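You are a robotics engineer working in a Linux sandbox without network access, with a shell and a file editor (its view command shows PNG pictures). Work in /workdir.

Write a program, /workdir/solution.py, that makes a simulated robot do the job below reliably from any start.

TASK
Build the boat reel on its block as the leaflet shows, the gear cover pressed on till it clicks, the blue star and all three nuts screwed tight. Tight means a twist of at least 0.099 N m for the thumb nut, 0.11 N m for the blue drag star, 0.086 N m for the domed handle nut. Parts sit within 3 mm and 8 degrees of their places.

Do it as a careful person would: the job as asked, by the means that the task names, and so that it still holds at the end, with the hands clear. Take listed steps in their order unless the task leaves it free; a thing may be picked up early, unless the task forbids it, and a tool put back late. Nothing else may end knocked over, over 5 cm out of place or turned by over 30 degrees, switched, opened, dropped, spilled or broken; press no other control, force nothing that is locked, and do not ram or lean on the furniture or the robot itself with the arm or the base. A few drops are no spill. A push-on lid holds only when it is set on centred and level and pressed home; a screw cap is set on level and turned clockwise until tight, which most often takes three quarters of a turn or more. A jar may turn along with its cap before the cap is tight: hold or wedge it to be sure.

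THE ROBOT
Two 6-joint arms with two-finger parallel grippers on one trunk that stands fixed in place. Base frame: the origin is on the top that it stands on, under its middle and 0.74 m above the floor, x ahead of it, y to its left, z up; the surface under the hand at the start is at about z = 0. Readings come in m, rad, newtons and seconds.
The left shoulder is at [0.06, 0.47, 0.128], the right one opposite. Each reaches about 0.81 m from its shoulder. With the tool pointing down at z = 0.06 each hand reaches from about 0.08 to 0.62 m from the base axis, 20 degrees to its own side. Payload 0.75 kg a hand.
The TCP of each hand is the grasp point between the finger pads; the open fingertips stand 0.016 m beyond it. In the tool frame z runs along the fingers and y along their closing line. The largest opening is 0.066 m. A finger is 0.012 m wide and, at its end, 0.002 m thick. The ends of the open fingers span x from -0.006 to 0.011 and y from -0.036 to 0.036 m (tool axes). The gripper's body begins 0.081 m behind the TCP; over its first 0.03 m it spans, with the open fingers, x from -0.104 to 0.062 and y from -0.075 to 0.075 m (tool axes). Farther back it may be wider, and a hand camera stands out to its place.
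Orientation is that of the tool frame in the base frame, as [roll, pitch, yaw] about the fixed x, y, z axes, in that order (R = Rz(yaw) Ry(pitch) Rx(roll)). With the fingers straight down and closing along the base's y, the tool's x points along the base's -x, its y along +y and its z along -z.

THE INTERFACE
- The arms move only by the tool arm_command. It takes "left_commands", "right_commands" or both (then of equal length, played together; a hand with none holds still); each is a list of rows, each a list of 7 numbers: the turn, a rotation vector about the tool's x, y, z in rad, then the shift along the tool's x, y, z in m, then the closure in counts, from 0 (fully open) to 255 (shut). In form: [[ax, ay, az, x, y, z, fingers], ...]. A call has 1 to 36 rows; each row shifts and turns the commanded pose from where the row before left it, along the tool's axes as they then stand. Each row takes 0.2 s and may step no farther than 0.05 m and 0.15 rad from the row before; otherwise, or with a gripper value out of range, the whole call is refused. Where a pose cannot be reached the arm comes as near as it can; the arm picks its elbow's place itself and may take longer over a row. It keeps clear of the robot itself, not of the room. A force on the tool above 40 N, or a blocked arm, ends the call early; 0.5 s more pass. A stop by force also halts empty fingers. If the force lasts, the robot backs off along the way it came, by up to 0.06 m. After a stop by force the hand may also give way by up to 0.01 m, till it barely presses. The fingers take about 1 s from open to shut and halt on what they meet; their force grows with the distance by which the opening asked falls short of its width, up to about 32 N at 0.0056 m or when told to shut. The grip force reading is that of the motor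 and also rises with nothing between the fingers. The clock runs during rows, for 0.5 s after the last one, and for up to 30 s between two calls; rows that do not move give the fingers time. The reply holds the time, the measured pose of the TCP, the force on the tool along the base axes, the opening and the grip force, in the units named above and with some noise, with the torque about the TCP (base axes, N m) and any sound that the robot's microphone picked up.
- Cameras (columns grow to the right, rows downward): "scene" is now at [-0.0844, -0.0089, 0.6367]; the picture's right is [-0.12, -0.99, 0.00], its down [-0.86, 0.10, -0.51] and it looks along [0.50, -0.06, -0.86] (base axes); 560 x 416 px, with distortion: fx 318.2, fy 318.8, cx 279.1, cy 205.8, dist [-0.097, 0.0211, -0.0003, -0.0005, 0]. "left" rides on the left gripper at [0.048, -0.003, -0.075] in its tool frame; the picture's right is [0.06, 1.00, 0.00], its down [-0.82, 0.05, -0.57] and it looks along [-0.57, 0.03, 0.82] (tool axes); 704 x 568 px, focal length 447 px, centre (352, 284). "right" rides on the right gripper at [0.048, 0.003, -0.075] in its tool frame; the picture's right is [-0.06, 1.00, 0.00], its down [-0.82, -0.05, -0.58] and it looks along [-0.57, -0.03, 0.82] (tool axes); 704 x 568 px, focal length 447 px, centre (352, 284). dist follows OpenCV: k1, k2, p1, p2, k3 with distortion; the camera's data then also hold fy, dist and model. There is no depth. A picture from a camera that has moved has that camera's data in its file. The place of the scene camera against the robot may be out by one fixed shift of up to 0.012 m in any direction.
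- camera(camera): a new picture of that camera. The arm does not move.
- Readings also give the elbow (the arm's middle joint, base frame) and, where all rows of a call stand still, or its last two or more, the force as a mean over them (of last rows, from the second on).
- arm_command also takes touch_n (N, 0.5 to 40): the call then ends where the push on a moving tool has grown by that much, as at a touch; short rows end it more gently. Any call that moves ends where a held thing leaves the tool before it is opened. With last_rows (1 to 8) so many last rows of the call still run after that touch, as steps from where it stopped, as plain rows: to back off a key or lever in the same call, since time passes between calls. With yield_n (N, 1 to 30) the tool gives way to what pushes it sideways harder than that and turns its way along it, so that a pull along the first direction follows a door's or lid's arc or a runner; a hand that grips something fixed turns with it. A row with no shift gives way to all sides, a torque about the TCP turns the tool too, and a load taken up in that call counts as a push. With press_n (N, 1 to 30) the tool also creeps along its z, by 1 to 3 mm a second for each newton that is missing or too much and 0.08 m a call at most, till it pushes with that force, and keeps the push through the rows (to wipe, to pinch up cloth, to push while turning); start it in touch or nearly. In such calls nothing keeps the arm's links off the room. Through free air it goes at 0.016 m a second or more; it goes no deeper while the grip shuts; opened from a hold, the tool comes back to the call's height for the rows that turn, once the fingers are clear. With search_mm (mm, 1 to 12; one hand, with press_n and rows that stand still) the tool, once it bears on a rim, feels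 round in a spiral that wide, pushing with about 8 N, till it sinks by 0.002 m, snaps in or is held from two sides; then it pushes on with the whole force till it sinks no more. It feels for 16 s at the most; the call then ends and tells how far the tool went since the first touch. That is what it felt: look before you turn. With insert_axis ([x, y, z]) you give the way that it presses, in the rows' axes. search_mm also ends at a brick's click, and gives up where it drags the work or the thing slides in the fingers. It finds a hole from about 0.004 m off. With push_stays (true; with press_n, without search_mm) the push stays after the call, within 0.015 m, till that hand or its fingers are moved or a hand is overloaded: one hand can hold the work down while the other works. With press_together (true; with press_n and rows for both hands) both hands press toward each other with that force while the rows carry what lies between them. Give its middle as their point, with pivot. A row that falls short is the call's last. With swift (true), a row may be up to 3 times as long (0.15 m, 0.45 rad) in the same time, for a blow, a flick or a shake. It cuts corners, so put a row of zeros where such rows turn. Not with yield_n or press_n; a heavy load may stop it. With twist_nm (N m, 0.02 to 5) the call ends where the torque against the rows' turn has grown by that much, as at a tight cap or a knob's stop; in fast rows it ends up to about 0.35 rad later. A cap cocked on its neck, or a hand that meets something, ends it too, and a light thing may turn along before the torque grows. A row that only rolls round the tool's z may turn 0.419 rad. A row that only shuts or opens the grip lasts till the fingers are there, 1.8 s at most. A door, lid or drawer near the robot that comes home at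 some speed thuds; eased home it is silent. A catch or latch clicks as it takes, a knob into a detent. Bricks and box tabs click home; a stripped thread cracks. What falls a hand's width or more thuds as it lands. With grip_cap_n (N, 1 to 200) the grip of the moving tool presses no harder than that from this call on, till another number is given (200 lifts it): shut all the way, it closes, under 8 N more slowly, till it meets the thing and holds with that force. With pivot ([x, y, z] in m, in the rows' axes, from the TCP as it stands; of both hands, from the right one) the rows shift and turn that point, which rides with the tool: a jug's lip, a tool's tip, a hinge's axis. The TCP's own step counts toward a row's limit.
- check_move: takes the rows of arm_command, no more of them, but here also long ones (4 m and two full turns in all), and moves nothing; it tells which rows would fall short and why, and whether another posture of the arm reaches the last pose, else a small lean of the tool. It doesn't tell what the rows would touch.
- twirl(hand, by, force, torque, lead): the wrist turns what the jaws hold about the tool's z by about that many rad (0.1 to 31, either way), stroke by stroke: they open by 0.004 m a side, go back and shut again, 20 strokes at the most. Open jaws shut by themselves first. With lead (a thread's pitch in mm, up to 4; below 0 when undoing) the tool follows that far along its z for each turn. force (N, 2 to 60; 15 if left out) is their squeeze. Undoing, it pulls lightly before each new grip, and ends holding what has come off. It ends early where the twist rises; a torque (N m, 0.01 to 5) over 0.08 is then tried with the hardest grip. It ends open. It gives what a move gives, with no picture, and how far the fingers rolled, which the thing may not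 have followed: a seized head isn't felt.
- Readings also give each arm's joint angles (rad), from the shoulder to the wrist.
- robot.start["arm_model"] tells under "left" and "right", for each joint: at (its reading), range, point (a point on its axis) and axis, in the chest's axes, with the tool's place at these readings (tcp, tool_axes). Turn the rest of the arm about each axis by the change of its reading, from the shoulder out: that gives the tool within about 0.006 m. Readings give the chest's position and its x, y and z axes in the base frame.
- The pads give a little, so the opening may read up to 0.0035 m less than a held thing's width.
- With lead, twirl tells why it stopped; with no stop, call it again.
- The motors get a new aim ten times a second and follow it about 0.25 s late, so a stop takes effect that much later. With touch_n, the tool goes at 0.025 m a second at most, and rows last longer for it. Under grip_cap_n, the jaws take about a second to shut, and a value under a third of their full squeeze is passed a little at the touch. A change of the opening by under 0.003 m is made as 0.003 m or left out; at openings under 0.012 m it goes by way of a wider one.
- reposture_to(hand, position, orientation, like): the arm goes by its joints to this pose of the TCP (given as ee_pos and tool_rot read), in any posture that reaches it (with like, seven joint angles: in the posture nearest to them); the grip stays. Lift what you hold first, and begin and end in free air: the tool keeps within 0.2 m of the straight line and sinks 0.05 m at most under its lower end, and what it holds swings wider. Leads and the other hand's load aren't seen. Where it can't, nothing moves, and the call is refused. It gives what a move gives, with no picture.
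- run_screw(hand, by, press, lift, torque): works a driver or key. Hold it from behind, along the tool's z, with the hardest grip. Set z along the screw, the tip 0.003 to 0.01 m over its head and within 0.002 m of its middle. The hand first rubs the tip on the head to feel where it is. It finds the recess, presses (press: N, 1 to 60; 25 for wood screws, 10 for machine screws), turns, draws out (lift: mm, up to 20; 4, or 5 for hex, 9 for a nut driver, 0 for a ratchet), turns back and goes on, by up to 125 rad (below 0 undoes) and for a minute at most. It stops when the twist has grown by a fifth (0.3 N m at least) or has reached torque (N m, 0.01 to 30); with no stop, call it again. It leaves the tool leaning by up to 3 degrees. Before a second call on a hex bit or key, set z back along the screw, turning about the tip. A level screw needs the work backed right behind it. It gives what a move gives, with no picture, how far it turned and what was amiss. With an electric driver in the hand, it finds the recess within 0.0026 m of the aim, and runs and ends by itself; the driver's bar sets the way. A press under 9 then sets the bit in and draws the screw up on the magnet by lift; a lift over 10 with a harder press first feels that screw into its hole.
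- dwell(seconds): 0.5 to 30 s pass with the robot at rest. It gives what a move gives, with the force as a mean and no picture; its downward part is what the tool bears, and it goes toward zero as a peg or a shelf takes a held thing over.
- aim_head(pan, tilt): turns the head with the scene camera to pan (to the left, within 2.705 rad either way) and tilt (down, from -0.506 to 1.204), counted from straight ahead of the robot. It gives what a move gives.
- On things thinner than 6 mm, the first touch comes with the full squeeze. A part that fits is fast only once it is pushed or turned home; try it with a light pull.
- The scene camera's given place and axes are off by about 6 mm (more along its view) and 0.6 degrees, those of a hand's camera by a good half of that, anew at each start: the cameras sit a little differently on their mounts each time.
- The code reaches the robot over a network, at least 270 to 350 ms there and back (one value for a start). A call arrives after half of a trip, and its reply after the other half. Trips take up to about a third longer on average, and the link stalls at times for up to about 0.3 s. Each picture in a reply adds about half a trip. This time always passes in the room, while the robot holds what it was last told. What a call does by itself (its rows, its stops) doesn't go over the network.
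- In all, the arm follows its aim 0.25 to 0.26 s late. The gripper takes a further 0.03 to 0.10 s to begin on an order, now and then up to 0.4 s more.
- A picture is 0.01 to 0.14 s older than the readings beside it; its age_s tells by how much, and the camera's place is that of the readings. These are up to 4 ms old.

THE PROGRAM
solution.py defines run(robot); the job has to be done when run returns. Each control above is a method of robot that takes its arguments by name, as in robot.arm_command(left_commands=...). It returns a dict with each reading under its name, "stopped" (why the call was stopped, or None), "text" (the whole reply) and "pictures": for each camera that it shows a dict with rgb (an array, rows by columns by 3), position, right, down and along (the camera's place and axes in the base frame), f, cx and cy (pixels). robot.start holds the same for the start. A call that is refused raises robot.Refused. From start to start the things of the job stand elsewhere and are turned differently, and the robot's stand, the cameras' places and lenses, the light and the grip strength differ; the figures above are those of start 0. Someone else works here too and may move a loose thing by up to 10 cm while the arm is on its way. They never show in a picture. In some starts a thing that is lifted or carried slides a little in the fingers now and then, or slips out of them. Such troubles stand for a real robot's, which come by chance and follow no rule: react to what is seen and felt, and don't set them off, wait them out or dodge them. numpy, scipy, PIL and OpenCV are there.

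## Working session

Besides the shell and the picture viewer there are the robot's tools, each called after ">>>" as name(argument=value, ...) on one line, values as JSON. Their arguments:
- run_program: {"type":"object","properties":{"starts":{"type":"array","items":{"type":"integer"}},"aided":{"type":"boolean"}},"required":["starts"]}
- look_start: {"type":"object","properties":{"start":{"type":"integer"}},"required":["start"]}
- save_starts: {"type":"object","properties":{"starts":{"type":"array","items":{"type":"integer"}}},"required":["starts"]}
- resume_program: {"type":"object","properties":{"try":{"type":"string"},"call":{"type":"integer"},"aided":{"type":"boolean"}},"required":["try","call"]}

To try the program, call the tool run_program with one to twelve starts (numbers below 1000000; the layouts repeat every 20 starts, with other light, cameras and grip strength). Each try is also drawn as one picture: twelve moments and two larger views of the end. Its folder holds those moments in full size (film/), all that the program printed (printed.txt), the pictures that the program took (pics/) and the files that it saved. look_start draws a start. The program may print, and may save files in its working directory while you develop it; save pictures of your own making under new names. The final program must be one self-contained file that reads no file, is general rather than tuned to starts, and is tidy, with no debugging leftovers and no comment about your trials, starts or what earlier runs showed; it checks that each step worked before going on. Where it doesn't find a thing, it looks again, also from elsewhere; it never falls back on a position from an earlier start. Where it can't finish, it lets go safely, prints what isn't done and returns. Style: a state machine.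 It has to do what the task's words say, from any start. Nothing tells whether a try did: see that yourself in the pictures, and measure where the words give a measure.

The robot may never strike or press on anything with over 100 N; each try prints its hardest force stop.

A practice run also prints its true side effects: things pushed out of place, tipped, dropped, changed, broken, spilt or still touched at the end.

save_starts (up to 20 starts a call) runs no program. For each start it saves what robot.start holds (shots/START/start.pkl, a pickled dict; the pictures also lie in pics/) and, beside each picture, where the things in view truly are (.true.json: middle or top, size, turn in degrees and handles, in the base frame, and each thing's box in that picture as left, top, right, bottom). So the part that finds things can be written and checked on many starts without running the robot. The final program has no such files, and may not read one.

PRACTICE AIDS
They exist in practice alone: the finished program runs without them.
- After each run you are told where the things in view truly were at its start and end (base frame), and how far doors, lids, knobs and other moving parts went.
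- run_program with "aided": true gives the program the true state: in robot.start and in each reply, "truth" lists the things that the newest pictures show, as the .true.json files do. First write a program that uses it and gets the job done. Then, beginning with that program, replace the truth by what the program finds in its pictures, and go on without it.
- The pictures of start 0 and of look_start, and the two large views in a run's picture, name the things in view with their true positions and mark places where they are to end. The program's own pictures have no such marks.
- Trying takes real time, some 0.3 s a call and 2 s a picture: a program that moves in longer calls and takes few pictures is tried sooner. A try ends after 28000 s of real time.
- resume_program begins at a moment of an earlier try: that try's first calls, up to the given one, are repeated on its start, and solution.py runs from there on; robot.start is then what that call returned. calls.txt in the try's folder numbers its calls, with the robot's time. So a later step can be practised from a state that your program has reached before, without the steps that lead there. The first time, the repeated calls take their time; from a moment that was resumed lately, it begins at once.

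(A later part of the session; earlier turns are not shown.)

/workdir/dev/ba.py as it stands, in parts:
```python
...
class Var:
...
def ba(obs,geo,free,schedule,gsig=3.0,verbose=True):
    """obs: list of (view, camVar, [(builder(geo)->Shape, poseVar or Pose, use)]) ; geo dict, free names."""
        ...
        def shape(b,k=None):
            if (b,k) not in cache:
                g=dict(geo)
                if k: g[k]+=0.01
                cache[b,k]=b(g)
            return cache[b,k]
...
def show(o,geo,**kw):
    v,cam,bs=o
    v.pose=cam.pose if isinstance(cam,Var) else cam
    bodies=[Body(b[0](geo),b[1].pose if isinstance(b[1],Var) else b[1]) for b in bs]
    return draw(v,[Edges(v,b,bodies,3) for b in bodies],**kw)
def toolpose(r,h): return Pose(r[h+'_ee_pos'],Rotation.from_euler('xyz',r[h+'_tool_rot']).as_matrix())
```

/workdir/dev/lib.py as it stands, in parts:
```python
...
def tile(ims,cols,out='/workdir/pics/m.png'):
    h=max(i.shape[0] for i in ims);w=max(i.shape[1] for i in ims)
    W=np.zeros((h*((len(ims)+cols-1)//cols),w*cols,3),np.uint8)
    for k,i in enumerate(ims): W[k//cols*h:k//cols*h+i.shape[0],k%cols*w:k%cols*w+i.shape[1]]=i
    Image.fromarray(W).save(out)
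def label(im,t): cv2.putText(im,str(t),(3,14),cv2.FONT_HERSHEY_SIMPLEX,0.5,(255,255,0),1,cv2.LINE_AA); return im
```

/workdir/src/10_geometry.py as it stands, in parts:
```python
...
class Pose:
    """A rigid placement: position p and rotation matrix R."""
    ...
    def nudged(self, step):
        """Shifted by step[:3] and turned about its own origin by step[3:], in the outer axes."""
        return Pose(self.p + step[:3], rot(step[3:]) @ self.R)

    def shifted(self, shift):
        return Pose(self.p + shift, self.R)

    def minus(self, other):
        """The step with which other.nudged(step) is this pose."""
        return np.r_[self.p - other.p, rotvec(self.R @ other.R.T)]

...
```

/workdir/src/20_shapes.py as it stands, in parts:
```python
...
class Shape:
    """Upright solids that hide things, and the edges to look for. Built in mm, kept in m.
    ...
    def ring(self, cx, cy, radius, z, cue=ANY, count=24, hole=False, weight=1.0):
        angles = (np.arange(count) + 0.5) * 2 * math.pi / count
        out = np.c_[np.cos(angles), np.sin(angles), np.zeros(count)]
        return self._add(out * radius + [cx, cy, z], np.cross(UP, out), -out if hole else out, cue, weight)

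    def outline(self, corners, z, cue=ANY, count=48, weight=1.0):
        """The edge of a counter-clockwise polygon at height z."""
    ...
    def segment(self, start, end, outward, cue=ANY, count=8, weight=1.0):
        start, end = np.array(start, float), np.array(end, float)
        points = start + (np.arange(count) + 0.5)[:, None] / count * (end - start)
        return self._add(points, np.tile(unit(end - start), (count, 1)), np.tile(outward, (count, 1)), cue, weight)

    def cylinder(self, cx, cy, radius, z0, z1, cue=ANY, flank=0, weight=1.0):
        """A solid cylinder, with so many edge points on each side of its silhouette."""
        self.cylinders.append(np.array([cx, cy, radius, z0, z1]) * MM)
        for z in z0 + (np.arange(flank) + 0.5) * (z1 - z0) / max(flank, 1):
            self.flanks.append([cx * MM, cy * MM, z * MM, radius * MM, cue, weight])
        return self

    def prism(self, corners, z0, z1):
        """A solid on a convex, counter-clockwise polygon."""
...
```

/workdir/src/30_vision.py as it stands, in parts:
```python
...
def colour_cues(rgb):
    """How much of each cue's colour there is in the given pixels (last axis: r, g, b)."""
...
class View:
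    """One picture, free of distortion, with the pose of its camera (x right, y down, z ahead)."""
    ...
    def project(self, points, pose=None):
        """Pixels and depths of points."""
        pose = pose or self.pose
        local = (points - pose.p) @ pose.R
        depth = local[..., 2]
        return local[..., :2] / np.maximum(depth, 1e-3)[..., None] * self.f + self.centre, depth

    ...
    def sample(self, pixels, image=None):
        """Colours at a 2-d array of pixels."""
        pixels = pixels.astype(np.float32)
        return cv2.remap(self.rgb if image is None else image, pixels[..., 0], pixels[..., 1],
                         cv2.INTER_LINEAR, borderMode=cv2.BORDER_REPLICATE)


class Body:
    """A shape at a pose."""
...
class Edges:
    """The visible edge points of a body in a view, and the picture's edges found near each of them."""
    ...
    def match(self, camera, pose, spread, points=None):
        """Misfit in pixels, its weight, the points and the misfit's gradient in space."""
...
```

```bash
cd /workdir; cat > dev/model0.py <<'E'
from ba import *
FG=dict(w=5.04,t=1.56,ox=19.9,oy=44.7,ix=35.8,iy=10.0)
def finger(gap):
    def b(_):
        g=FG; s=Shape()
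        for k in (1,-1):
            y=gap*500
            A=np.array([g['w']+2.5,k*y,16]);B=np.array([-g['w']+2.5,k*y,16]);C=A+[0,k*g['t'],0]
            s.segment(A+[-1,0,0],B+[1,0,0],[0,-k,0],DARK,8)
            s.segment(A+[0,0.4*k,0],C-[0,0.4*k,0],[1,0,0.3],DARK,2)
            d=np.array([g['ox']/100,k*g['oy']/100,-1]); s.segment(C+d*1,C+d*28,[1,k,0],DARK,16)
            d=np.array([-g['ix']/100,k*g['iy']/100,-1]); s.segment(B+d*1,B+d*45,[-1,-k,0],DARK,20)
        return s
    return b
def mask_fingers(v,mount,gap):
    m=np.zeros((v.height,v.width),np.uint8)
    for k in (1,-1):
        y=gap*500
        P=np.array([[7.5,y,16],[7.5,y+1.6,16],[16.5,y+21.7,-29],[16.5,y+120,-29],[-25,y+120,-50],[-26.1,y+6.6,-50],[-2.5,y,16]])*[1,k,1]*MM
        cv2.fillPoly(m,[np.round(v.project(P,mount)[0]).astype(np.int32)],1)
    v.free=cv2.dilate(m,np.ones((9,9),np.uint8))==0
def calib_mount(pics):
    obs=[];cam=None
    for pic,r,h in pics:
        v=View(pic); cam=cam or Var(toolpose(r,h).inv()*v.pose,[.005]*3+[.35*DEG]*3)
        if r[h+'_finger_gap']>0.01: obs.append((v,cam,[(finger(r[h+'_finger_gap']),Pose())]))
    ba(obs,{},[],[(40,20),(30,10),(15,6),(8,3),(5,1.5),(4,0.8)],verbose=False)
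    return cam.pose
def classmap():
    M=np.zeros((400,500),np.uint8)
    def fill(poly,c): cv2.fillPoly(M,[np.round((poly[:,::-1]+[500,400])/2-0.5).astype(np.int32)],c)
    fill(box(-230,165,-360,360),1); fill(box(-150,150,-275,275),2); fill(box(-112,-8,-78,62),3)
    fill(box(-105,-15,-28,45),0); fill(box(-86,-34,-26,24),4); fill(box(-27,27,137,219),4)
    return M
CM=classmap()
def coarse(v,sig,seed=0):
    rng=np.random.default_rng(seed)
    px=np.stack(np.meshgrid(np.arange(4,v.width,9),np.arange(4,v.height,9)),-1).reshape(-1,2)
    px=px[v.free[px[:,1],px[:,0]]]
    c=colour_cues(cv2.blur(v.rgb,(5,5))[px[:,1],px[:,0]])
    blue=np.clip((c[:,BLUE]+0.03)/0.1,-1,1); red=np.clip((c[:,RED]-0.2)/0.08,-1,1)
    ref=np.median(c[c[:,BLUE]>0.05,LIGHT]); dark=np.clip((ref-c[:,LIGHT]-0.13)/0.05,-1,1)
    wood=np.minimum(-blue,-red); board=np.minimum(blue,-dark); block=np.minimum(dark,-red)
    S=np.c_[np.zeros(len(px))+0.5,wood,board,block*1.5-0.5,red*2-1]
    rays=np.c_[(px-v.centre)/v.f,np.ones(len(px))]
    mean=np.zeros(6);C=np.diag(np.square(sig))
    for it in range(14):
        X=rng.multivariate_normal(mean,C,200)
        R=Rotation.from_rotvec(X[:,3:]).as_matrix()@v.pose.R; p=v.pose.p+X[:,:3]
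        d=rays@R.transpose(0,2,1); t=(0.02-p[:,None,2])/np.minimum(d[...,2],-0.05)
        ij=((p[:,None,:2]+d[...,:2]*t[...,None])*500+[200,250]).astype(int)
        cl=CM[np.clip(ij[...,0],0,399),np.clip(ij[...,1],0,499)]
        sc=S[np.arange(len(px)),cl].sum(1)-2*((X/sig)**2).sum(1)
        top=X[np.argsort(-sc)[:30]]; C=0.4*C+0.6*((top-mean).T@(top-mean))/30; mean=top.mean(0)
    return v.pose.nudged(mean)
GEO=dict(bx=149.5,by=274.5,kx=52,ky0=-78,ky1=62,kz=26,rx=28.5,rr=10,rz=34,cx0=27,cx1=45,cy=21,cz=35,hx=37,hy=11,hr=3.6,hz=38,
 px=22,py=22,qx=22,qy=22,pr=3.6,qr=3.3,pz=85,sr=2.5,sz=102,nr=2.5,nz=107,wr=5.5,wz=35,
 ly0=-56,ly1=29,lx=28.5,lr=8,lz=6,lh=3.2,ln=2.9,dy=-24,dr=4,dz=53,er=2.5,ez=64,gr=17.5,gh=4.4,sdr=15,sdh=4.5)
def rounded(h,r): return np.vstack([arc(sx*(h-r),sy*(h-r),r,a,a+90,7) for sx,sy,a in((1,1,0),(-1,1,90),(-1,-1,180),(1,-1,270))])
def board(g): return Shape().outline(box(-g['bx'],g['bx'],-g['by'],g['by']),14,BLUE,200)
def frame(g):
    s=Shape(); k=box(-g['kx'],g['kx'],g['ky0'],g['ky1'])
    s.prism(k,14,g['kz']).outline(k,g['kz'],DARK,120)
    r=rounded(g['rx'],g['rr']); s.prism(r,g['kz'],g['rz']).outline(r,g['rz'],RED,64)
    for sx in (1,-1):
        c=box(*sorted([sx*g['cx0'],sx*g['cx1']]),-g['cy'],g['cy']); s.prism(c,g['kz'],g['cz']).outline(c,g['cz'],LIGHT,40)
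        for sy in(1,-1): s.ring(sx*g['hx'],sy*g['hy'],g['hr'],g['hz'],count=12)
        s.cylinder(sx*g['px'],g['py'],g['pr'],g['rz'],g['pz'],flank=8).ring(sx*g['px'],g['py'],g['pr'],g['pz'],count=16)
        s.cylinder(sx*g['qx'],-g['qy'],g['qr'],g['rz'],g['pz'],flank=8).ring(sx*g['qx'],-g['qy'],g['qr'],g['pz'],count=16)
        s.cylinder(sx*g['px'],g['py'],g['sr'],g['pz'],g['sz'],flank=5).ring(sx*g['px'],g['py'],g['sr']-0.4,g['sz'],count=12)
    s.cylinder(0,0,g['nr'],g['rz'],g['nz']-1,flank=10).ring(0,0,g['nr'],g['nz']-1,count=12).ring(0,0,g['wr'],g['wz'],ANY,16)
    return s
def plate_outline(g):
    x,r=g['lx'],g['lr']
    return np.vstack([arc(x-r,g['ly1']-r,r,0,90,7),arc(r-x,g['ly1']-r,r,90,180,7),arc(0,g['ly0']+x,x,180,360,21)])
def plate(g):
    s=Shape(); o=plate_outline(g); s.prism(o,0,g['lz']).outline(o,g['lz'],RED,80)
    for sx in(1,-1): s.ring(sx*g['px'],g['py'],g['lh'],g['lz'],RED,12,hole=True)
    s.ring(0,0,g['ln'],g['lz'],RED,12,hole=True)
    s.cylinder(0,g['dy'],g['dr'],g['lz'],g['dz'],flank=10).cylinder(0,g['dy'],g['er'],g['dz'],g['ez']-1,flank=3).ring(0,g['dy'],g['er'],g['ez']-1,count=12).ring(0,g['dy'],g['dr'],g['dz'],count=12)
    return s
def gear(g): return Shape().cylinder(0,0,g['gr'],0,9).ring(0,0,g['gr'],9,BRASS,32).ring(0,0,g['gh'],9,BRASS,12,hole=True)
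def disc(g): return Shape().cylinder(0,0,g['sdr'],0,4).ring(0,0,g['sdr'],4,ANY,32).ring(0,0,g['sdh'],4,ANY,12,hole=True)
E
cat > dev/fit1.py <<'E'
import sys; sys.path.insert(0,'/workdir/dev')
from model0 import *
data=[]
for run,B in (('007_start2',(0.29,0,0)),('004_start3',(0.24,0,0))):
    L=pickle.load(open(f'runs/{run}/log.pkl','rb'))
    for h in ('left','right'):
        P=[(l[3][h],l[4],h) for l in L if l[0]=='camera' and l[1]['camera']==h]
        M=calib_mount(P[-8:])
        if run=='004_start3' and h=='right': P=P[3:]
        if run=='007_start2': P=P[:-5]
        for pic,r,_ in P:
            v=View(pic); mask_fingers(v,M,r[h+'_finger_gap']); v.pose=(toolpose(r,h)*M).shifted(-np.array(B)); p0=v.pose
            v.pose=coarse(v,np.array([.008]*3+[3*DEG]*3))
            data.append(dict(run=run,h=h,r=r,M=M,B=B,pic=pic,pose=(v.pose.p,v.pose.R),M2=(M.p,M.R)))
            print(run,h,((v.pose*M.inv()).minus(p0*M.inv()))*([1e3]*3+[1/DEG]*3))
for d in data: del d['M']
pickle.dump(data,open('/tmp/d1.pkl','wb'))
E
time python3 dev/fit1.py
```

```text
007_start2 left [ -8.49  13.76 -11.76   2.97  -1.18  -1.26]
007_start2 left [-7.8  12.87 -9.29  0.25 -1.39 -2.69]
007_start2 left [-12.    13.33  -7.87   1.07  -2.13  -1.75]
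007_start2 left [-2.32 28.26  5.17  0.53  1.97 -0.09]
007_start2 left [ 0.49 25.66  4.92  1.21  2.69  0.03]
007_start2 left [10.9  17.02 -7.71 -1.26  5.87 -0.47]
007_start2 left [11.71  6.99  5.73  1.03  5.1  -0.35]
007_start2 left [-3.01  6.   -0.8   2.72  0.82  0.7 ]
007_start2 left [ 1.9   1.23  0.82  3.42  2.46 -0.28]
007_start2 left [-3.39 11.79  0.12 -0.13  3.09  0.68]
007_start2 left [-11.65  11.79   4.52   2.58  -1.29  -0.82]
007_start2 left [-1.05 20.87  2.2   0.3   4.03 -0.86]
007_start2 left [-14.23  10.19   2.5    1.63   0.03  -0.56]
007_start2 left [ 4.99  6.49 10.91  1.47  3.45 -1.18]
007_start2 left [-9.5   5.17 -6.69  4.07 -1.35  0.67]
007_start2 right [ 0.1  -7.43 12.28 -1.14 -7.58  3.29]
007_start2 right [ -7.76   7.88  -7.01  -3.48 -11.01   1.59]
007_start2 right [ -4.05   0.52  -8.96  -1.86 -10.37   1.72]
007_start2 right [-1.87 -0.24 -1.29 -1.96 -7.62  1.51]
007_start2 right [ 0.74 -8.35  7.31 -2.57 -7.99  1.27]
007_start2 right [ 7.94  0.99  4.96 -3.99 -6.13  3.08]
007_start2 right [ 9.94  7.36  0.88 -2.3  -4.5   0.92]
007_start2 right [-4.74 14.2  -4.38 -4.41 -8.99  1.63]
007_start2 right [-3.23 20.09 -0.21 -4.57 -8.42  1.25]
007_start2 right [-3.37 -0.94 -4.56 -3.79 -2.06  5.13]
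007_start2 right [ 0.02 -2.65 -3.08 -2.5  -6.46  2.36]
007_start2 right [ -3.34  -4.59 -16.15  -5.2   -3.38   0.73]
007_start2 right [ 2.57 -3.65  8.06 -4.53 -7.69  0.72]
007_start2 right [10.23 -7.6   0.65 -5.05 -6.14  2.08]
007_start2 right [-0.49 -0.97 -3.47 -2.82 -9.8   3.41]
004_start3 left [-1.42  6.72  7.79  0.47  0.56  8.31]
004_start3 left [ 4.98 14.15  2.4  -1.01  0.47  7.61]
004_start3 left [ 8.34 -2.26 -0.33 -4.33  0.41  3.89]
004_start3 left [ 13.05   2.8  -28.49  -6.21  -0.32   9.82]
004_start3 right [-9.16  4.61 -7.26 -0.99 -4.23  1.23]
004_start3 right [-9.53  2.93 -7.43  0.15 -4.97  1.13]
004_start3 right [-2.72  5.42  3.39 -0.49 -0.17  1.08]
004_start3 right [ 0.87  7.75  0.77 -0.4   1.86  0.33]
004_start3 right [-7.7  14.53  4.24 -1.6  -1.53  1.  ]
004_start3 right [-6.56 12.75  3.79 -1.39 -1.73  1.12]
004_start3 right [-6.1  -4.68  4.47  1.22 -1.43  0.81]
004_start3 right [-17.73  16.83 -98.01   7.69  11.14  -1.15]
004_start3 right [ 7.26 -5.88 -2.28 -0.59 -0.48  0.16]
004_start3 right [ 7.85 -0.36 -4.51 -0.68  0.04  0.3 ]
real	0m32.747s
user	0m31.669s
sys	0m1.116s
```

```bash
cd /workdir; cat > dev/fit2.py <<'E'
import sys; sys.path.insert(0,'/workdir/dev')
from model0 import *
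data=pickle.load(open('/tmp/d1.pkl','rb'))
geo=dict(GEO); obs=[]
plateV=Var(Pose([0,0.192,0.021]),[.003,.005,1e-6,1e-6,1e-6,1e-6])
scene=[(board,Pose()),(frame,Pose([-0.06,0,0])),(plate,plateV),(gear,Pose([.09,.17,.014])),(disc,Pose([.085,.085,.021])),(disc,Pose([.085,0,.021]))]
for d in data:
    v=View(d['pic']); M=Pose(*d['M2']); mask_fingers(v,M,d['r'][d['h']+'_finger_gap'])
    obs.append((v,Var(Pose(*d['pose']),[.01]*3+[3*DEG]*3),scene))
ba(obs,geo,[],[(30,15),(20,8),(12,5),(8,3)])
ba(obs,geo,[k for k in geo if k not in('kx','ky0','ky1')],[(12,5),(10,4),(8,3),(6,2),(5,1.5),(4,1)],gsig=3)
print(plateV.pose.p*1e3)
pickle.dump((geo,[(o[1].pose.p,o[1].pose.R) for o in obs],plateV.pose.p),open('/tmp/d2.pkl','wb'))
tile([label(show(obs[i],geo,scale=1),i) for i in (1,3,9,13,18,34)],3)
E
time python3 dev/fit2.py
```

```text
reach 30 spread 15 rms 6.48 found 0.83
reach 20 spread 8 rms 3.85 found 0.80
reach 12 spread 5 rms 2.54 found 0.76
reach 8 spread 3 rms 1.68 found 0.69
reach 12 spread 5 rms 1.99 found 0.78
reach 10 spread 4 rms 1.64 found 0.77
reach 8 spread 3 rms 1.29 found 0.74
reach 6 spread 2 rms 0.97 found 0.68
reach 5 spread 1.5 rms 0.78 found 0.64
reach 4 spread 1 rms 0.62 found 0.58
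bx=147.08(0.04) by=271.87(0.08) kz=28.17(0.05) rx=34.74(0.04) rr=27.80(0.16) rz=39.87(0.08) cx0=27.07(2.98) cx1=44.01(0.02) cy=20.89(0.03) cz=38.68(0.07) hx=37.09(0.02) hy=11.01(0.02) hr=3.34(0.01) hz=42.66(0.07) px=21.82(0.01) py=23.28(0.02) qx=20.93(0.02) qy=21.98(0.02) pr=4.21(0.01) qr=1.27(0.01) pz=86.32(0.06) sr=2.68(0.01) sz=103.07(0.07) nr=2.13(0.01) nz=108.48(0.08) wr=2.06(0.04) wz=43.53(0.14) ly0=-55.28(0.08) ly1=32.80(0.09) lx=28.74(0.03) lr=13.94(0.23) lz=8.09(0.07) lh=3.65(0.05) ln=3.01(0.07) dy=-24.21(0.08) dr=3.48(0.03) dz=52.04(0.10) er=0.01(0.04) ez=64.38(0.09) gr=18.64(0.05) gh=3.95(0.08) sdr=14.95(0.03) sdh=3.59(0.04)
[  0.18 189.82  21.  ]
real	0m13.689s
user	0m15.159s
sys	0m0.475s
```

View /workdir/pics/m.png

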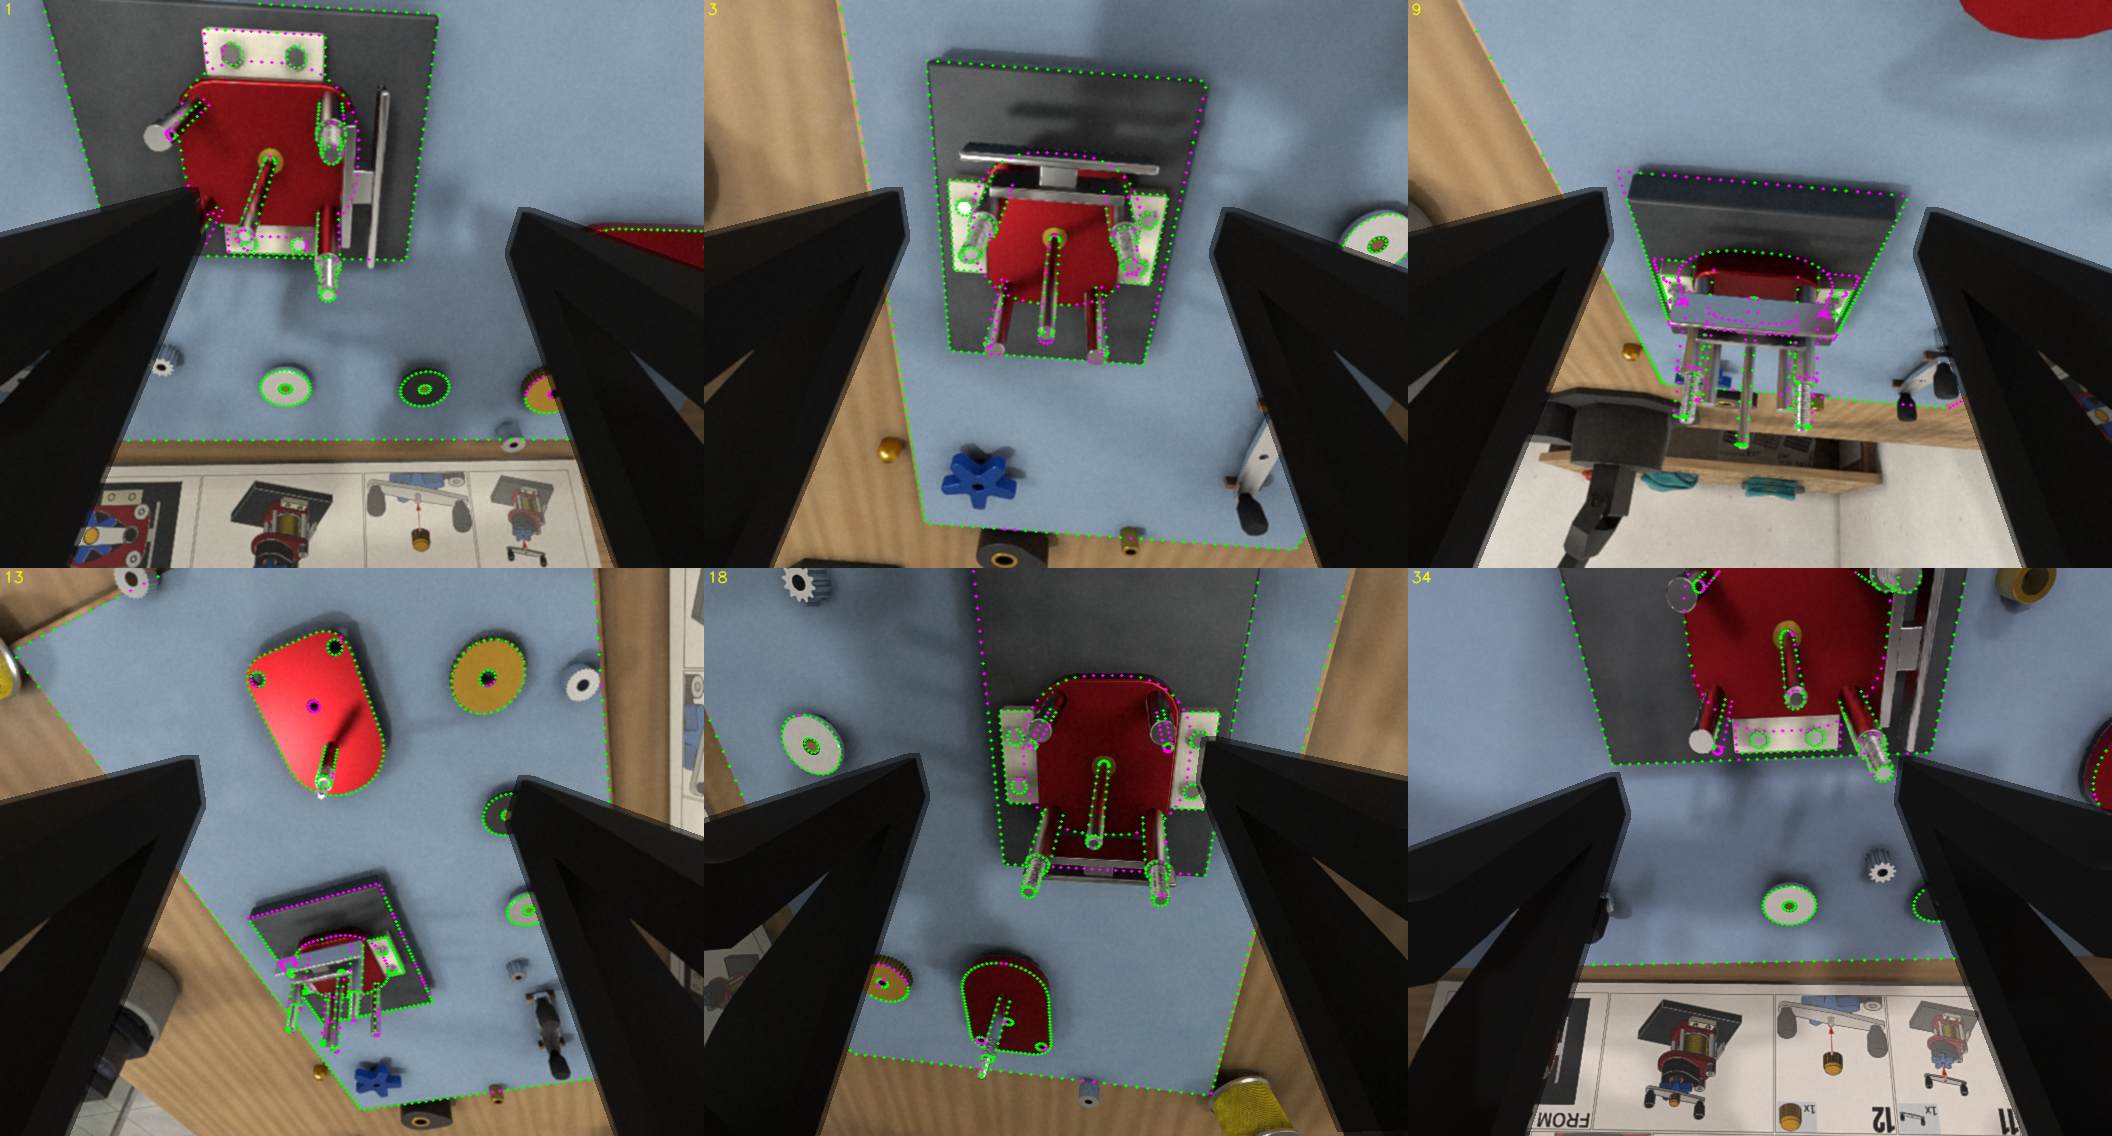

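```bash
cd /workdir; cat >> dev/lib.py <<'E'
def ortho(view,pose,x0,x1,y0,y1,z,s=6,grid=10,gamma=0.7):
    """Top view in a part's axes (mm): picture right = -y, up = +x."""
    Y,X=np.meshgrid(np.arange(y1,y0,-1/s),np.arange(x1,x0,-1/s))
    P=pose(np.stack([X,Y,np.full_like(X,z)],-1)*MM)
    im=view.sample(view.project(P)[0]); im=(255*(np.clip(im,0,255)/255)**gamma).astype(np.uint8).copy()
    for x in range(int(np.ceil(x0/grid))*grid,int(x1)+1,grid):
        cv2.putText(im,str(x),(0,int((x1-x)*s)+3),0,0.35,(255,255,0))
        for y in range(int(np.ceil(y0/grid))*grid,int(y1)+1,grid): cv2.circle(im,(int(round((y1-y)*s)),int(round((x1-x)*s))),1,(0,255,0),-1)
    for y in range(int(np.ceil(y0/grid))*grid,int(y1)+1,grid): cv2.putText(im,str(y),(int((y1-y)*s)-8,im.shape[0]-3),0,0.35,(255,255,0))
    return im
E
cat > /tmp/a.py <<'E'
import sys; sys.path.insert(0,'/workdir/dev')
from model0 import *
data=pickle.load(open('/tmp/d1.pkl','rb')); geo,poses,pp=pickle.load(open('/tmp/d2.pkl','rb'))
def V(i): v=View(data[i]['pic']); v.pose=Pose(*poses[i]); return v
F=Pose([-0.06,0,0])
tile([ortho(V(1),F,-50,50,-45,55,37),ortho(V(18),F,-50,50,-45,55,37),ortho(V(5),F,-50,50,-45,55,37),ortho(V(1),F,-50,50,-45,55,85),ortho(V(18),F,-50,50,-45,55,85),ortho(V(13),Pose(pp),-50,50,-60,40,7)],3)
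E
python3 /tmp/a.py
```

```text
(no output)
```

View /workdir/pics/m.png

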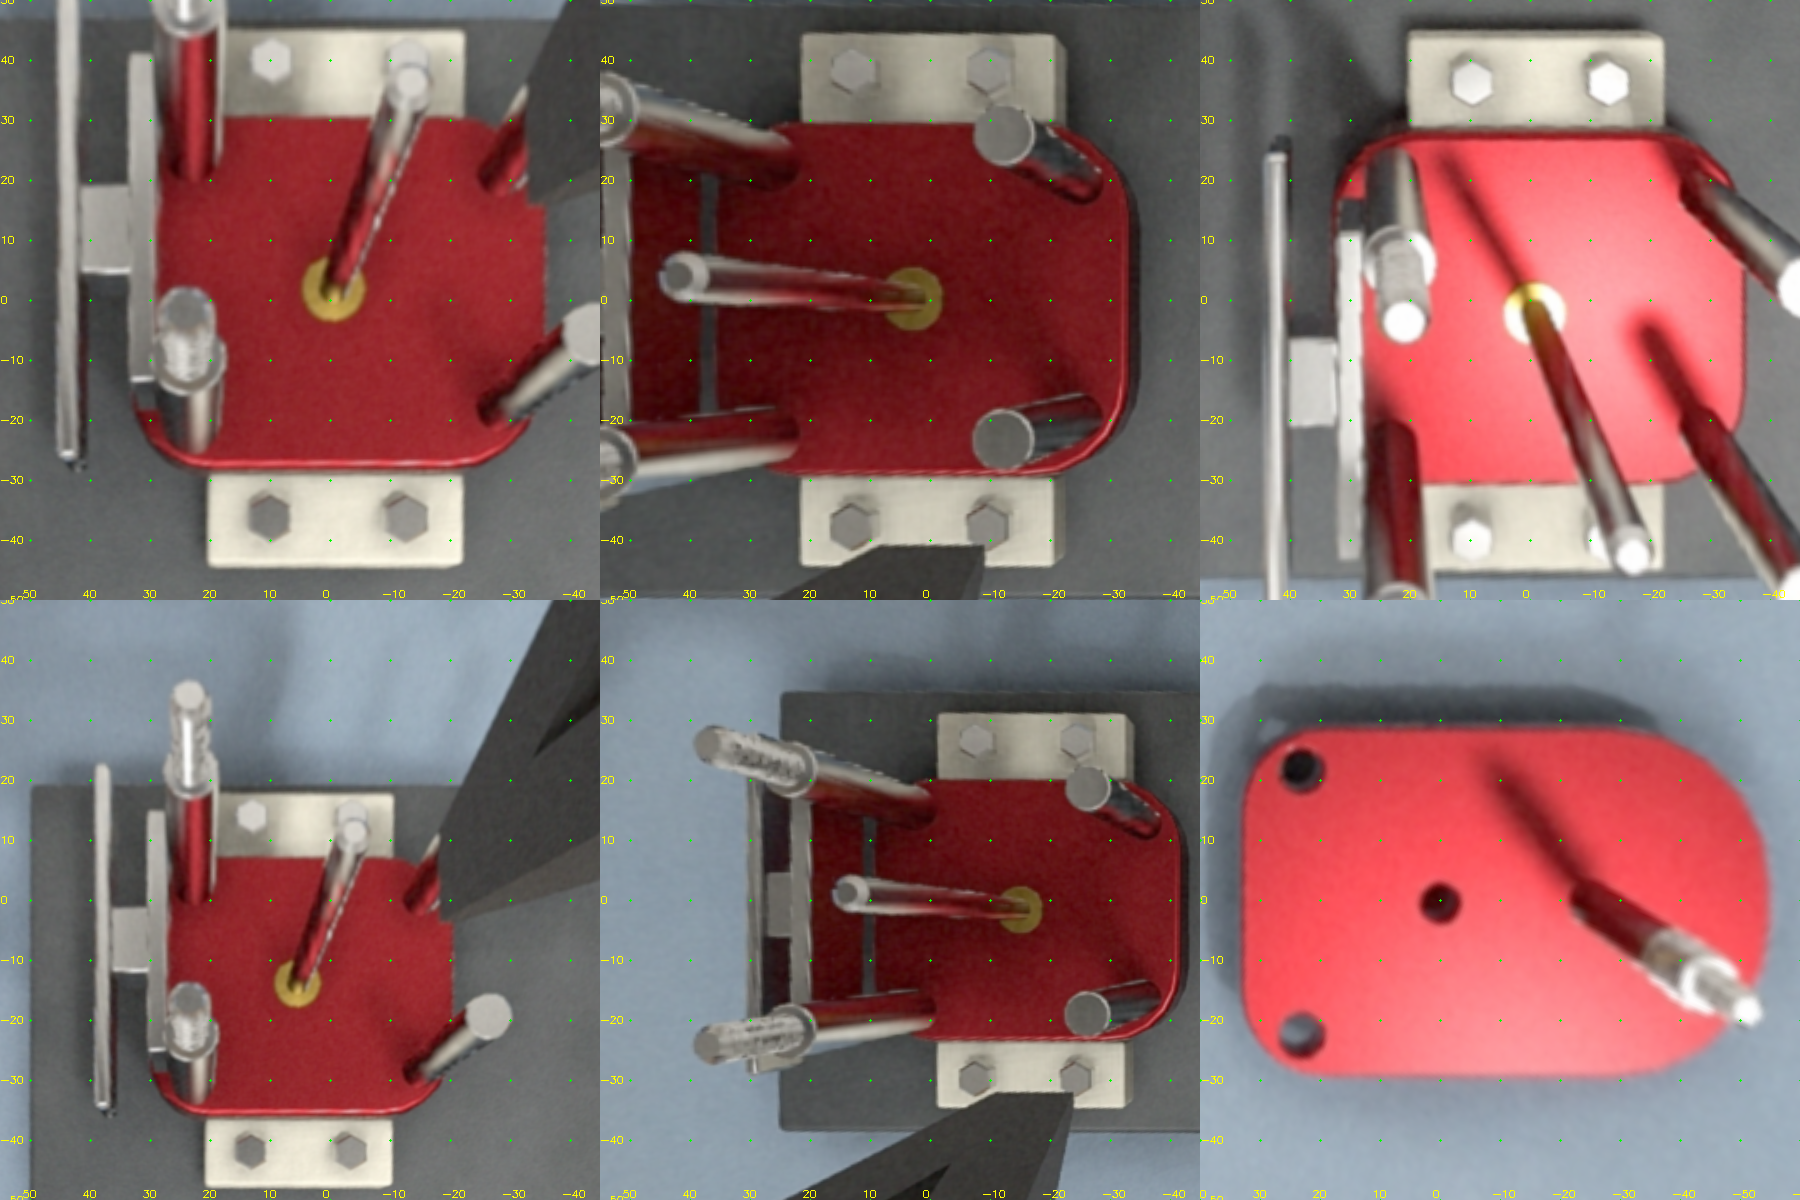

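```bash
cd /workdir; cat >> dev/model0.py <<'E'
GEO.update(bx=148,by=273,kz=28,kb=0,rx=28.5,ry0=-34.5,ry1=32.5,rr0=15,rr1=12,rz=40,cx1=44,cy=21,cz=38,hz=41.5,hr=3.4,px=22,py=23.3,qx=19,qy=26.5,pr=4.2,qr=3.5,pz=85,sz=102,nz=107,wr=5,wz=41,
  ly0=-54,ly1=32.5,lx=28.5,lr0=25,lr1=12,lz=7,dr=4,er=2.5,dz=52,lh=3.4,ln=3,f1=27,f2=30.5,fx=21,fz=70,f3=36.5,f4=38.5,fw=31,fy=70,gr=17.5)
def rounded(x,y0,y1,r0,r1): return np.vstack([arc(x-r1,y1-r1,r1,0,90,7),arc(r1-x,y1-r1,r1,90,180,7),arc(r0-x,y0+r0,r0,180,270,9),arc(x-r0,y0+r0,r0,270,360,9)])
def frame(g):
    s=Shape(); k=box(-g['kx'],g['kx'],g['ky0'],g['ky1']); e=g['kb']
    s.prism(k,14,g['kz']).outline(k,g['kz'],DARK,120).outline(box(-g['kx']-e,g['kx']+e,g['ky0']-e,g['ky1']+e),14.5,DARK,80,0.5)
    r=rounded(g['rx'],g['ry0'],g['ry1'],g['rr0'],g['rr1']); s.prism(r,g['kz'],g['rz']).outline(r,g['rz'],RED,64)
    b=box(-g['fx'],g['fx'],g['f1'],g['f2']); s.prism(b,g['fz']-14,g['fz']).outline(b,g['fz'],ANY,24)
    b=box(-g['fw'],g['fw'],g['f3'],g['f4']); s.prism(b,g['fy']-14,g['fy']).outline(b,g['fy'],ANY,32)
    for sx in (1,-1):
        c=box(*sorted([sx*28,sx*g['cx1']]),-g['cy'],g['cy']); s.prism(c,g['kz'],g['cz']).outline(c,g['cz'],LIGHT,40)
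        for sy in(1,-1): s.ring(sx*g['hx'],sy*g['hy'],g['hr'],g['hz'],count=12)
        s.cylinder(sx*g['px'],g['py'],g['pr'],g['rz'],g['pz'],flank=8).ring(sx*g['px'],g['py'],g['pr'],g['pz'],count=16)
        s.cylinder(sx*g['qx'],-g['qy'],g['qr'],g['rz'],g['pz'],flank=8).ring(sx*g['qx'],-g['qy'],g['qr'],g['pz'],count=16)
        s.cylinder(sx*g['px'],g['py'],g['sr'],g['pz'],g['sz'],flank=5).ring(sx*g['px'],g['py'],g['sr']-0.4,g['sz'],count=12)
    s.cylinder(0,0,g['nr'],g['rz'],g['nz']-1,flank=10).ring(0,0,g['nr'],g['nz']-1,count=12).ring(0,0,g['wr'],g['wz'],ANY,16)
    return s
def plate_outline(g): return rounded(g['lx'],g['ly0'],g['ly1'],g['lr0'],g['lr1'])
E
cat > dev/fit2.py <<'E'
import sys; sys.path.insert(0,'/workdir/dev')
from model0 import *
data=pickle.load(open('/tmp/d1.pkl','rb')); _,poses,pp=pickle.load(open('/tmp/d2.pkl','rb'))
geo=dict(GEO); obs=[]
plateV=Var(Pose([0,0.189,0.021]),[.003,.005,1e-6,1e-6,1e-6,1e-6])
scene=[(board,Pose()),(frame,Pose([-0.06,0,0])),(plate,plateV),(gear,Pose([.09,.17,.014])),(disc,Pose([.085,.085,.021])),(disc,Pose([.085,0,.021]))]
for d,p in zip(data,poses):
    v=View(d['pic']); M=Pose(*d['M2']); mask_fingers(v,M,d['r'][d['h']+'_finger_gap'])
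    obs.append((v,Var(Pose(*p),[.03]*3+[6*DEG]*3),scene))
ba(obs,geo,[],[(20,8),(12,5),(8,3),(6,2)])
ba(obs,geo,[k for k in geo if k not in ('rr','lr','cx0')],[(8,3),(6,2),(6,2),(5,1.5),(5,1.5),(4,1),(4,1),(4,.7),(4,.7)],gsig=3)
print(plateV.pose.p*1e3)
pickle.dump((geo,[(o[1].pose.p,o[1].pose.R) for o in obs],plateV.pose.p),open('/tmp/d3.pkl','wb'))
for i,(o,d) in enumerate(zip(obs,data)):
    v=o[0]; bodies=[Body(b[0](geo),b[1].pose if isinstance(b[1],Var) else b[1]) for b in o[2]]
    ww=[(e.match(v.pose,e.body.pose,1)[1].sum(),e.weights.sum()) for e in [Edges(v,b,bodies,3) for b in bodies] if len(e.points)]
    ww=np.sum(ww,0) if ww else [0,1]
    print(i,d['run'][:3],d['h'],'%.2f %d'%(ww[0]/ww[1],ww[1]),(o[1].pose*Pose(*d['M2']).inv()).shifted(d['B']).minus(toolpose(d['r'],d['h']))*([1e3]*3+[1/DEG]*3))
tile([label(show(obs[i],geo,scale=1),i) for i in (1,3,9,13,18,34)],3)
E
time python3 dev/fit2.py
```

```text
reach 20 spread 8 rms 2.96 found 0.84
reach 12 spread 5 rms 1.95 found 0.81
reach 8 spread 3 rms 1.23 found 0.77
reach 6 spread 2 rms 0.93 found 0.73
reach 8 spread 3 rms 0.98 found 0.78
reach 6 spread 2 rms 0.70 found 0.75
reach 6 spread 2 rms 0.70 found 0.74
reach 5 spread 1.5 rms 0.59 found 0.72
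reach 5 spread 1.5 rms 0.59 found 0.72
reach 4 spread 1 rms 0.50 found 0.68
reach 4 spread 1 rms 0.49 found 0.68
reach 4 spread 0.7 rms 0.44 found 0.63
reach 4 spread 0.7 rms 0.43 found 0.63
bx=146.93(0.04) by=271.70(0.08) kx=51.78(0.03) ky0=-77.06(0.05) ky1=62.58(0.04) kz=28.79(0.07) rx=28.82(0.02) rz=41.06(0.07) cx1=43.96(0.03) cy=20.94(0.02) cz=38.74(0.07) hx=37.19(0.03) hy=11.04(0.02) hr=3.29(0.01) hz=42.52(0.07) px=21.92(0.01) py=23.69(0.02) qx=18.94(0.02) qy=26.21(0.02) pr=4.56(0.01) qr=3.71(0.01) pz=84.50(0.06) sr=2.91(0.01) sz=102.30(0.07) nr=2.00(0.01) nz=107.68(0.08) wr=4.56(0.03) wz=43.57(0.11) ly0=-53.88(0.11) ly1=33.07(0.09) lx=28.67(0.04) lz=8.03(0.07) lh=3.61(0.05) ln=2.88(0.08) dy=-24.49(0.09) dr=3.95(0.03) dz=53.51(0.11) er=1.46(0.04) ez=65.48(0.10) gr=18.54(0.05) gh=4.11(0.09) sdr=14.87(0.02) sdh=3.53(0.04) kb=-0.96(0.12) ry0=-34.00(0.04) ry1=33.43(0.05) rr0=16.13(0.14) rr1=13.74(0.17) lr0=25.80(0.21) lr1=13.94(0.23) f1=28.31(0.03) f2=31.77(0.03) fx=21.92(0.08) fz=71.87(0.07) f3=39.09(0.03) f4=39.09(0.03) fw=31.07(3.00) fy=69.72(0.07)
[  0.02 189.54  21.  ]
0 007 left 0.69 667 [ 2.15  8.66 -2.14  1.46  2.31 -0.82]
1 007 left 0.70 610 [ 3.44  9.56 -2.16  1.79  2.25 -0.75]
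2 007 left 0.71 593 [ 3.18 11.11 -1.53  1.99  2.32 -0.71]
3 007 left 0.70 605 [ 3.41 11.01 -1.7   2.08  2.33 -0.54]
4 007 left 0.36 528 [-3.27 27.82 -6.27 -5.08  0.71  3.77]
5 007 left 0.70 510 [ 4.02  9.04 -1.9   2.15  2.05 -0.74]
6 007 left 0.70 510 [ 3.6   9.33 -2.16  2.03  1.75 -0.82]
7 007 left 0.69 733 [ 3.24 10.05 -1.82  1.77  2.09 -0.45]
8 007 left 0.68 661 [ 3.58  9.74 -1.82  1.77  2.03 -0.74]
9 007 left 0.60 541 [ 2.05  7.28 -3.34  0.8   2.18 -0.46]
10 007 left 0.67 574 [ 2.82 10.24 -2.87  1.63  2.31 -0.44]
11 007 left 0.48 496 [-5.97  2.91 -4.36  0.1   2.7  -0.99]
12 007 left 0.70 898 [ 1.1   7.84 -2.48  1.34  2.72 -0.92]
13 007 left 0.65 853 [ 0.13  6.2  -1.25  0.89  2.67 -0.75]
14 007 left 0.65 648 [ 2.7  10.56 -2.9   2.01  2.16 -0.39]
15 007 right 0.74 308 [ 7.34  5.11 -2.79 -3.32 -7.38  1.42]
16 007 right 0.74 523 [ 4.88  6.31 -3.88 -2.46 -7.64  1.54]
17 007 right 0.74 732 [ 5.23  4.91 -3.57 -2.89 -7.46  1.97]
18 007 right 0.71 767 [ 5.53  4.62 -3.12 -3.27 -7.38  2.08]
19 007 right 0.72 566 [ 5.42  4.84 -3.39 -3.36 -7.53  1.55]
20 007 right 0.72 518 [ 5.51  5.39 -3.88 -3.12 -7.72  1.53]
21 007 right 0.71 499 [ 4.51  6.26 -3.29 -2.88 -7.98  1.56]
22 007 right 0.73 504 [ 3.96  6.08 -4.52 -2.62 -7.82  1.54]
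23 007 right 0.72 558 [ 4.5   6.94 -3.74 -2.66 -7.84  1.21]
24 007 right 0.49 711 [-4.85 14.14 -8.14 -4.61 -5.18  4.79]
25 007 right 0.68 773 [ 5.68  3.01 -5.51 -3.35 -6.71  2.85]
26 007 right 0.69 542 [ -0.09   1.16 -13.81  -5.77  -5.58   1.74]
27 007 right 0.72 772 [10.67  1.08 -1.53 -4.34 -6.64  0.74]
28 007 right 0.70 811 [ 7.51  0.   -1.2  -5.96 -5.81  1.65]
29 007 right 0.68 786 [ 9.59  3.63 -2.8  -2.46 -7.24  2.97]
30 004 left 0.68 227 [ 0.74  4.63 -0.89  0.62  1.07  8.81]
31 004 left 0.43 86 [ 3.24  7.    6.64 -4.95  6.96  5.58]
32 004 left 0.74 78 [1.13 5.21 0.52 0.06 1.35 8.19]
33 004 left 0.80 28 [ 15.23  -2.08 -18.77   0.74  -1.28   9.61]
34 004 right 0.75 463 [-1.13  3.13 -2.51  0.18 -1.02  0.38]
35 004 right 0.71 661 [-1.17  2.21 -2.28 -0.1  -0.95  0.51]
36 004 right 0.71 700 [-0.37  2.28 -2.29 -0.29 -0.88  0.37]
37 004 right 0.71 581 [-0.45  2.06 -2.53 -0.31 -1.02  0.37]
38 004 right 0.73 410 [-0.96  3.11 -2.06  0.   -1.4   0.38]
39 004 right 0.70 370 [-0.37  3.33 -2.3  -0.08 -1.46  0.5 ]
40 004 right 0.65 81 [ 1.29  7.19  5.02 -0.27  0.62 -0.06]
41 004 right 0.09 18 [-17.75  28.36 -95.38   8.52  11.17  -0.98]
42 004 right 0.76 31 [ 3.62 -1.04 -7.62 -0.7  -0.43  0.33]
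43 004 right 0.72 46 [-2.13  5.85  2.32 -4.97  0.46 -2.66]
real	0m22.432s
user	0m25.345s
sys	0m0.428s
```

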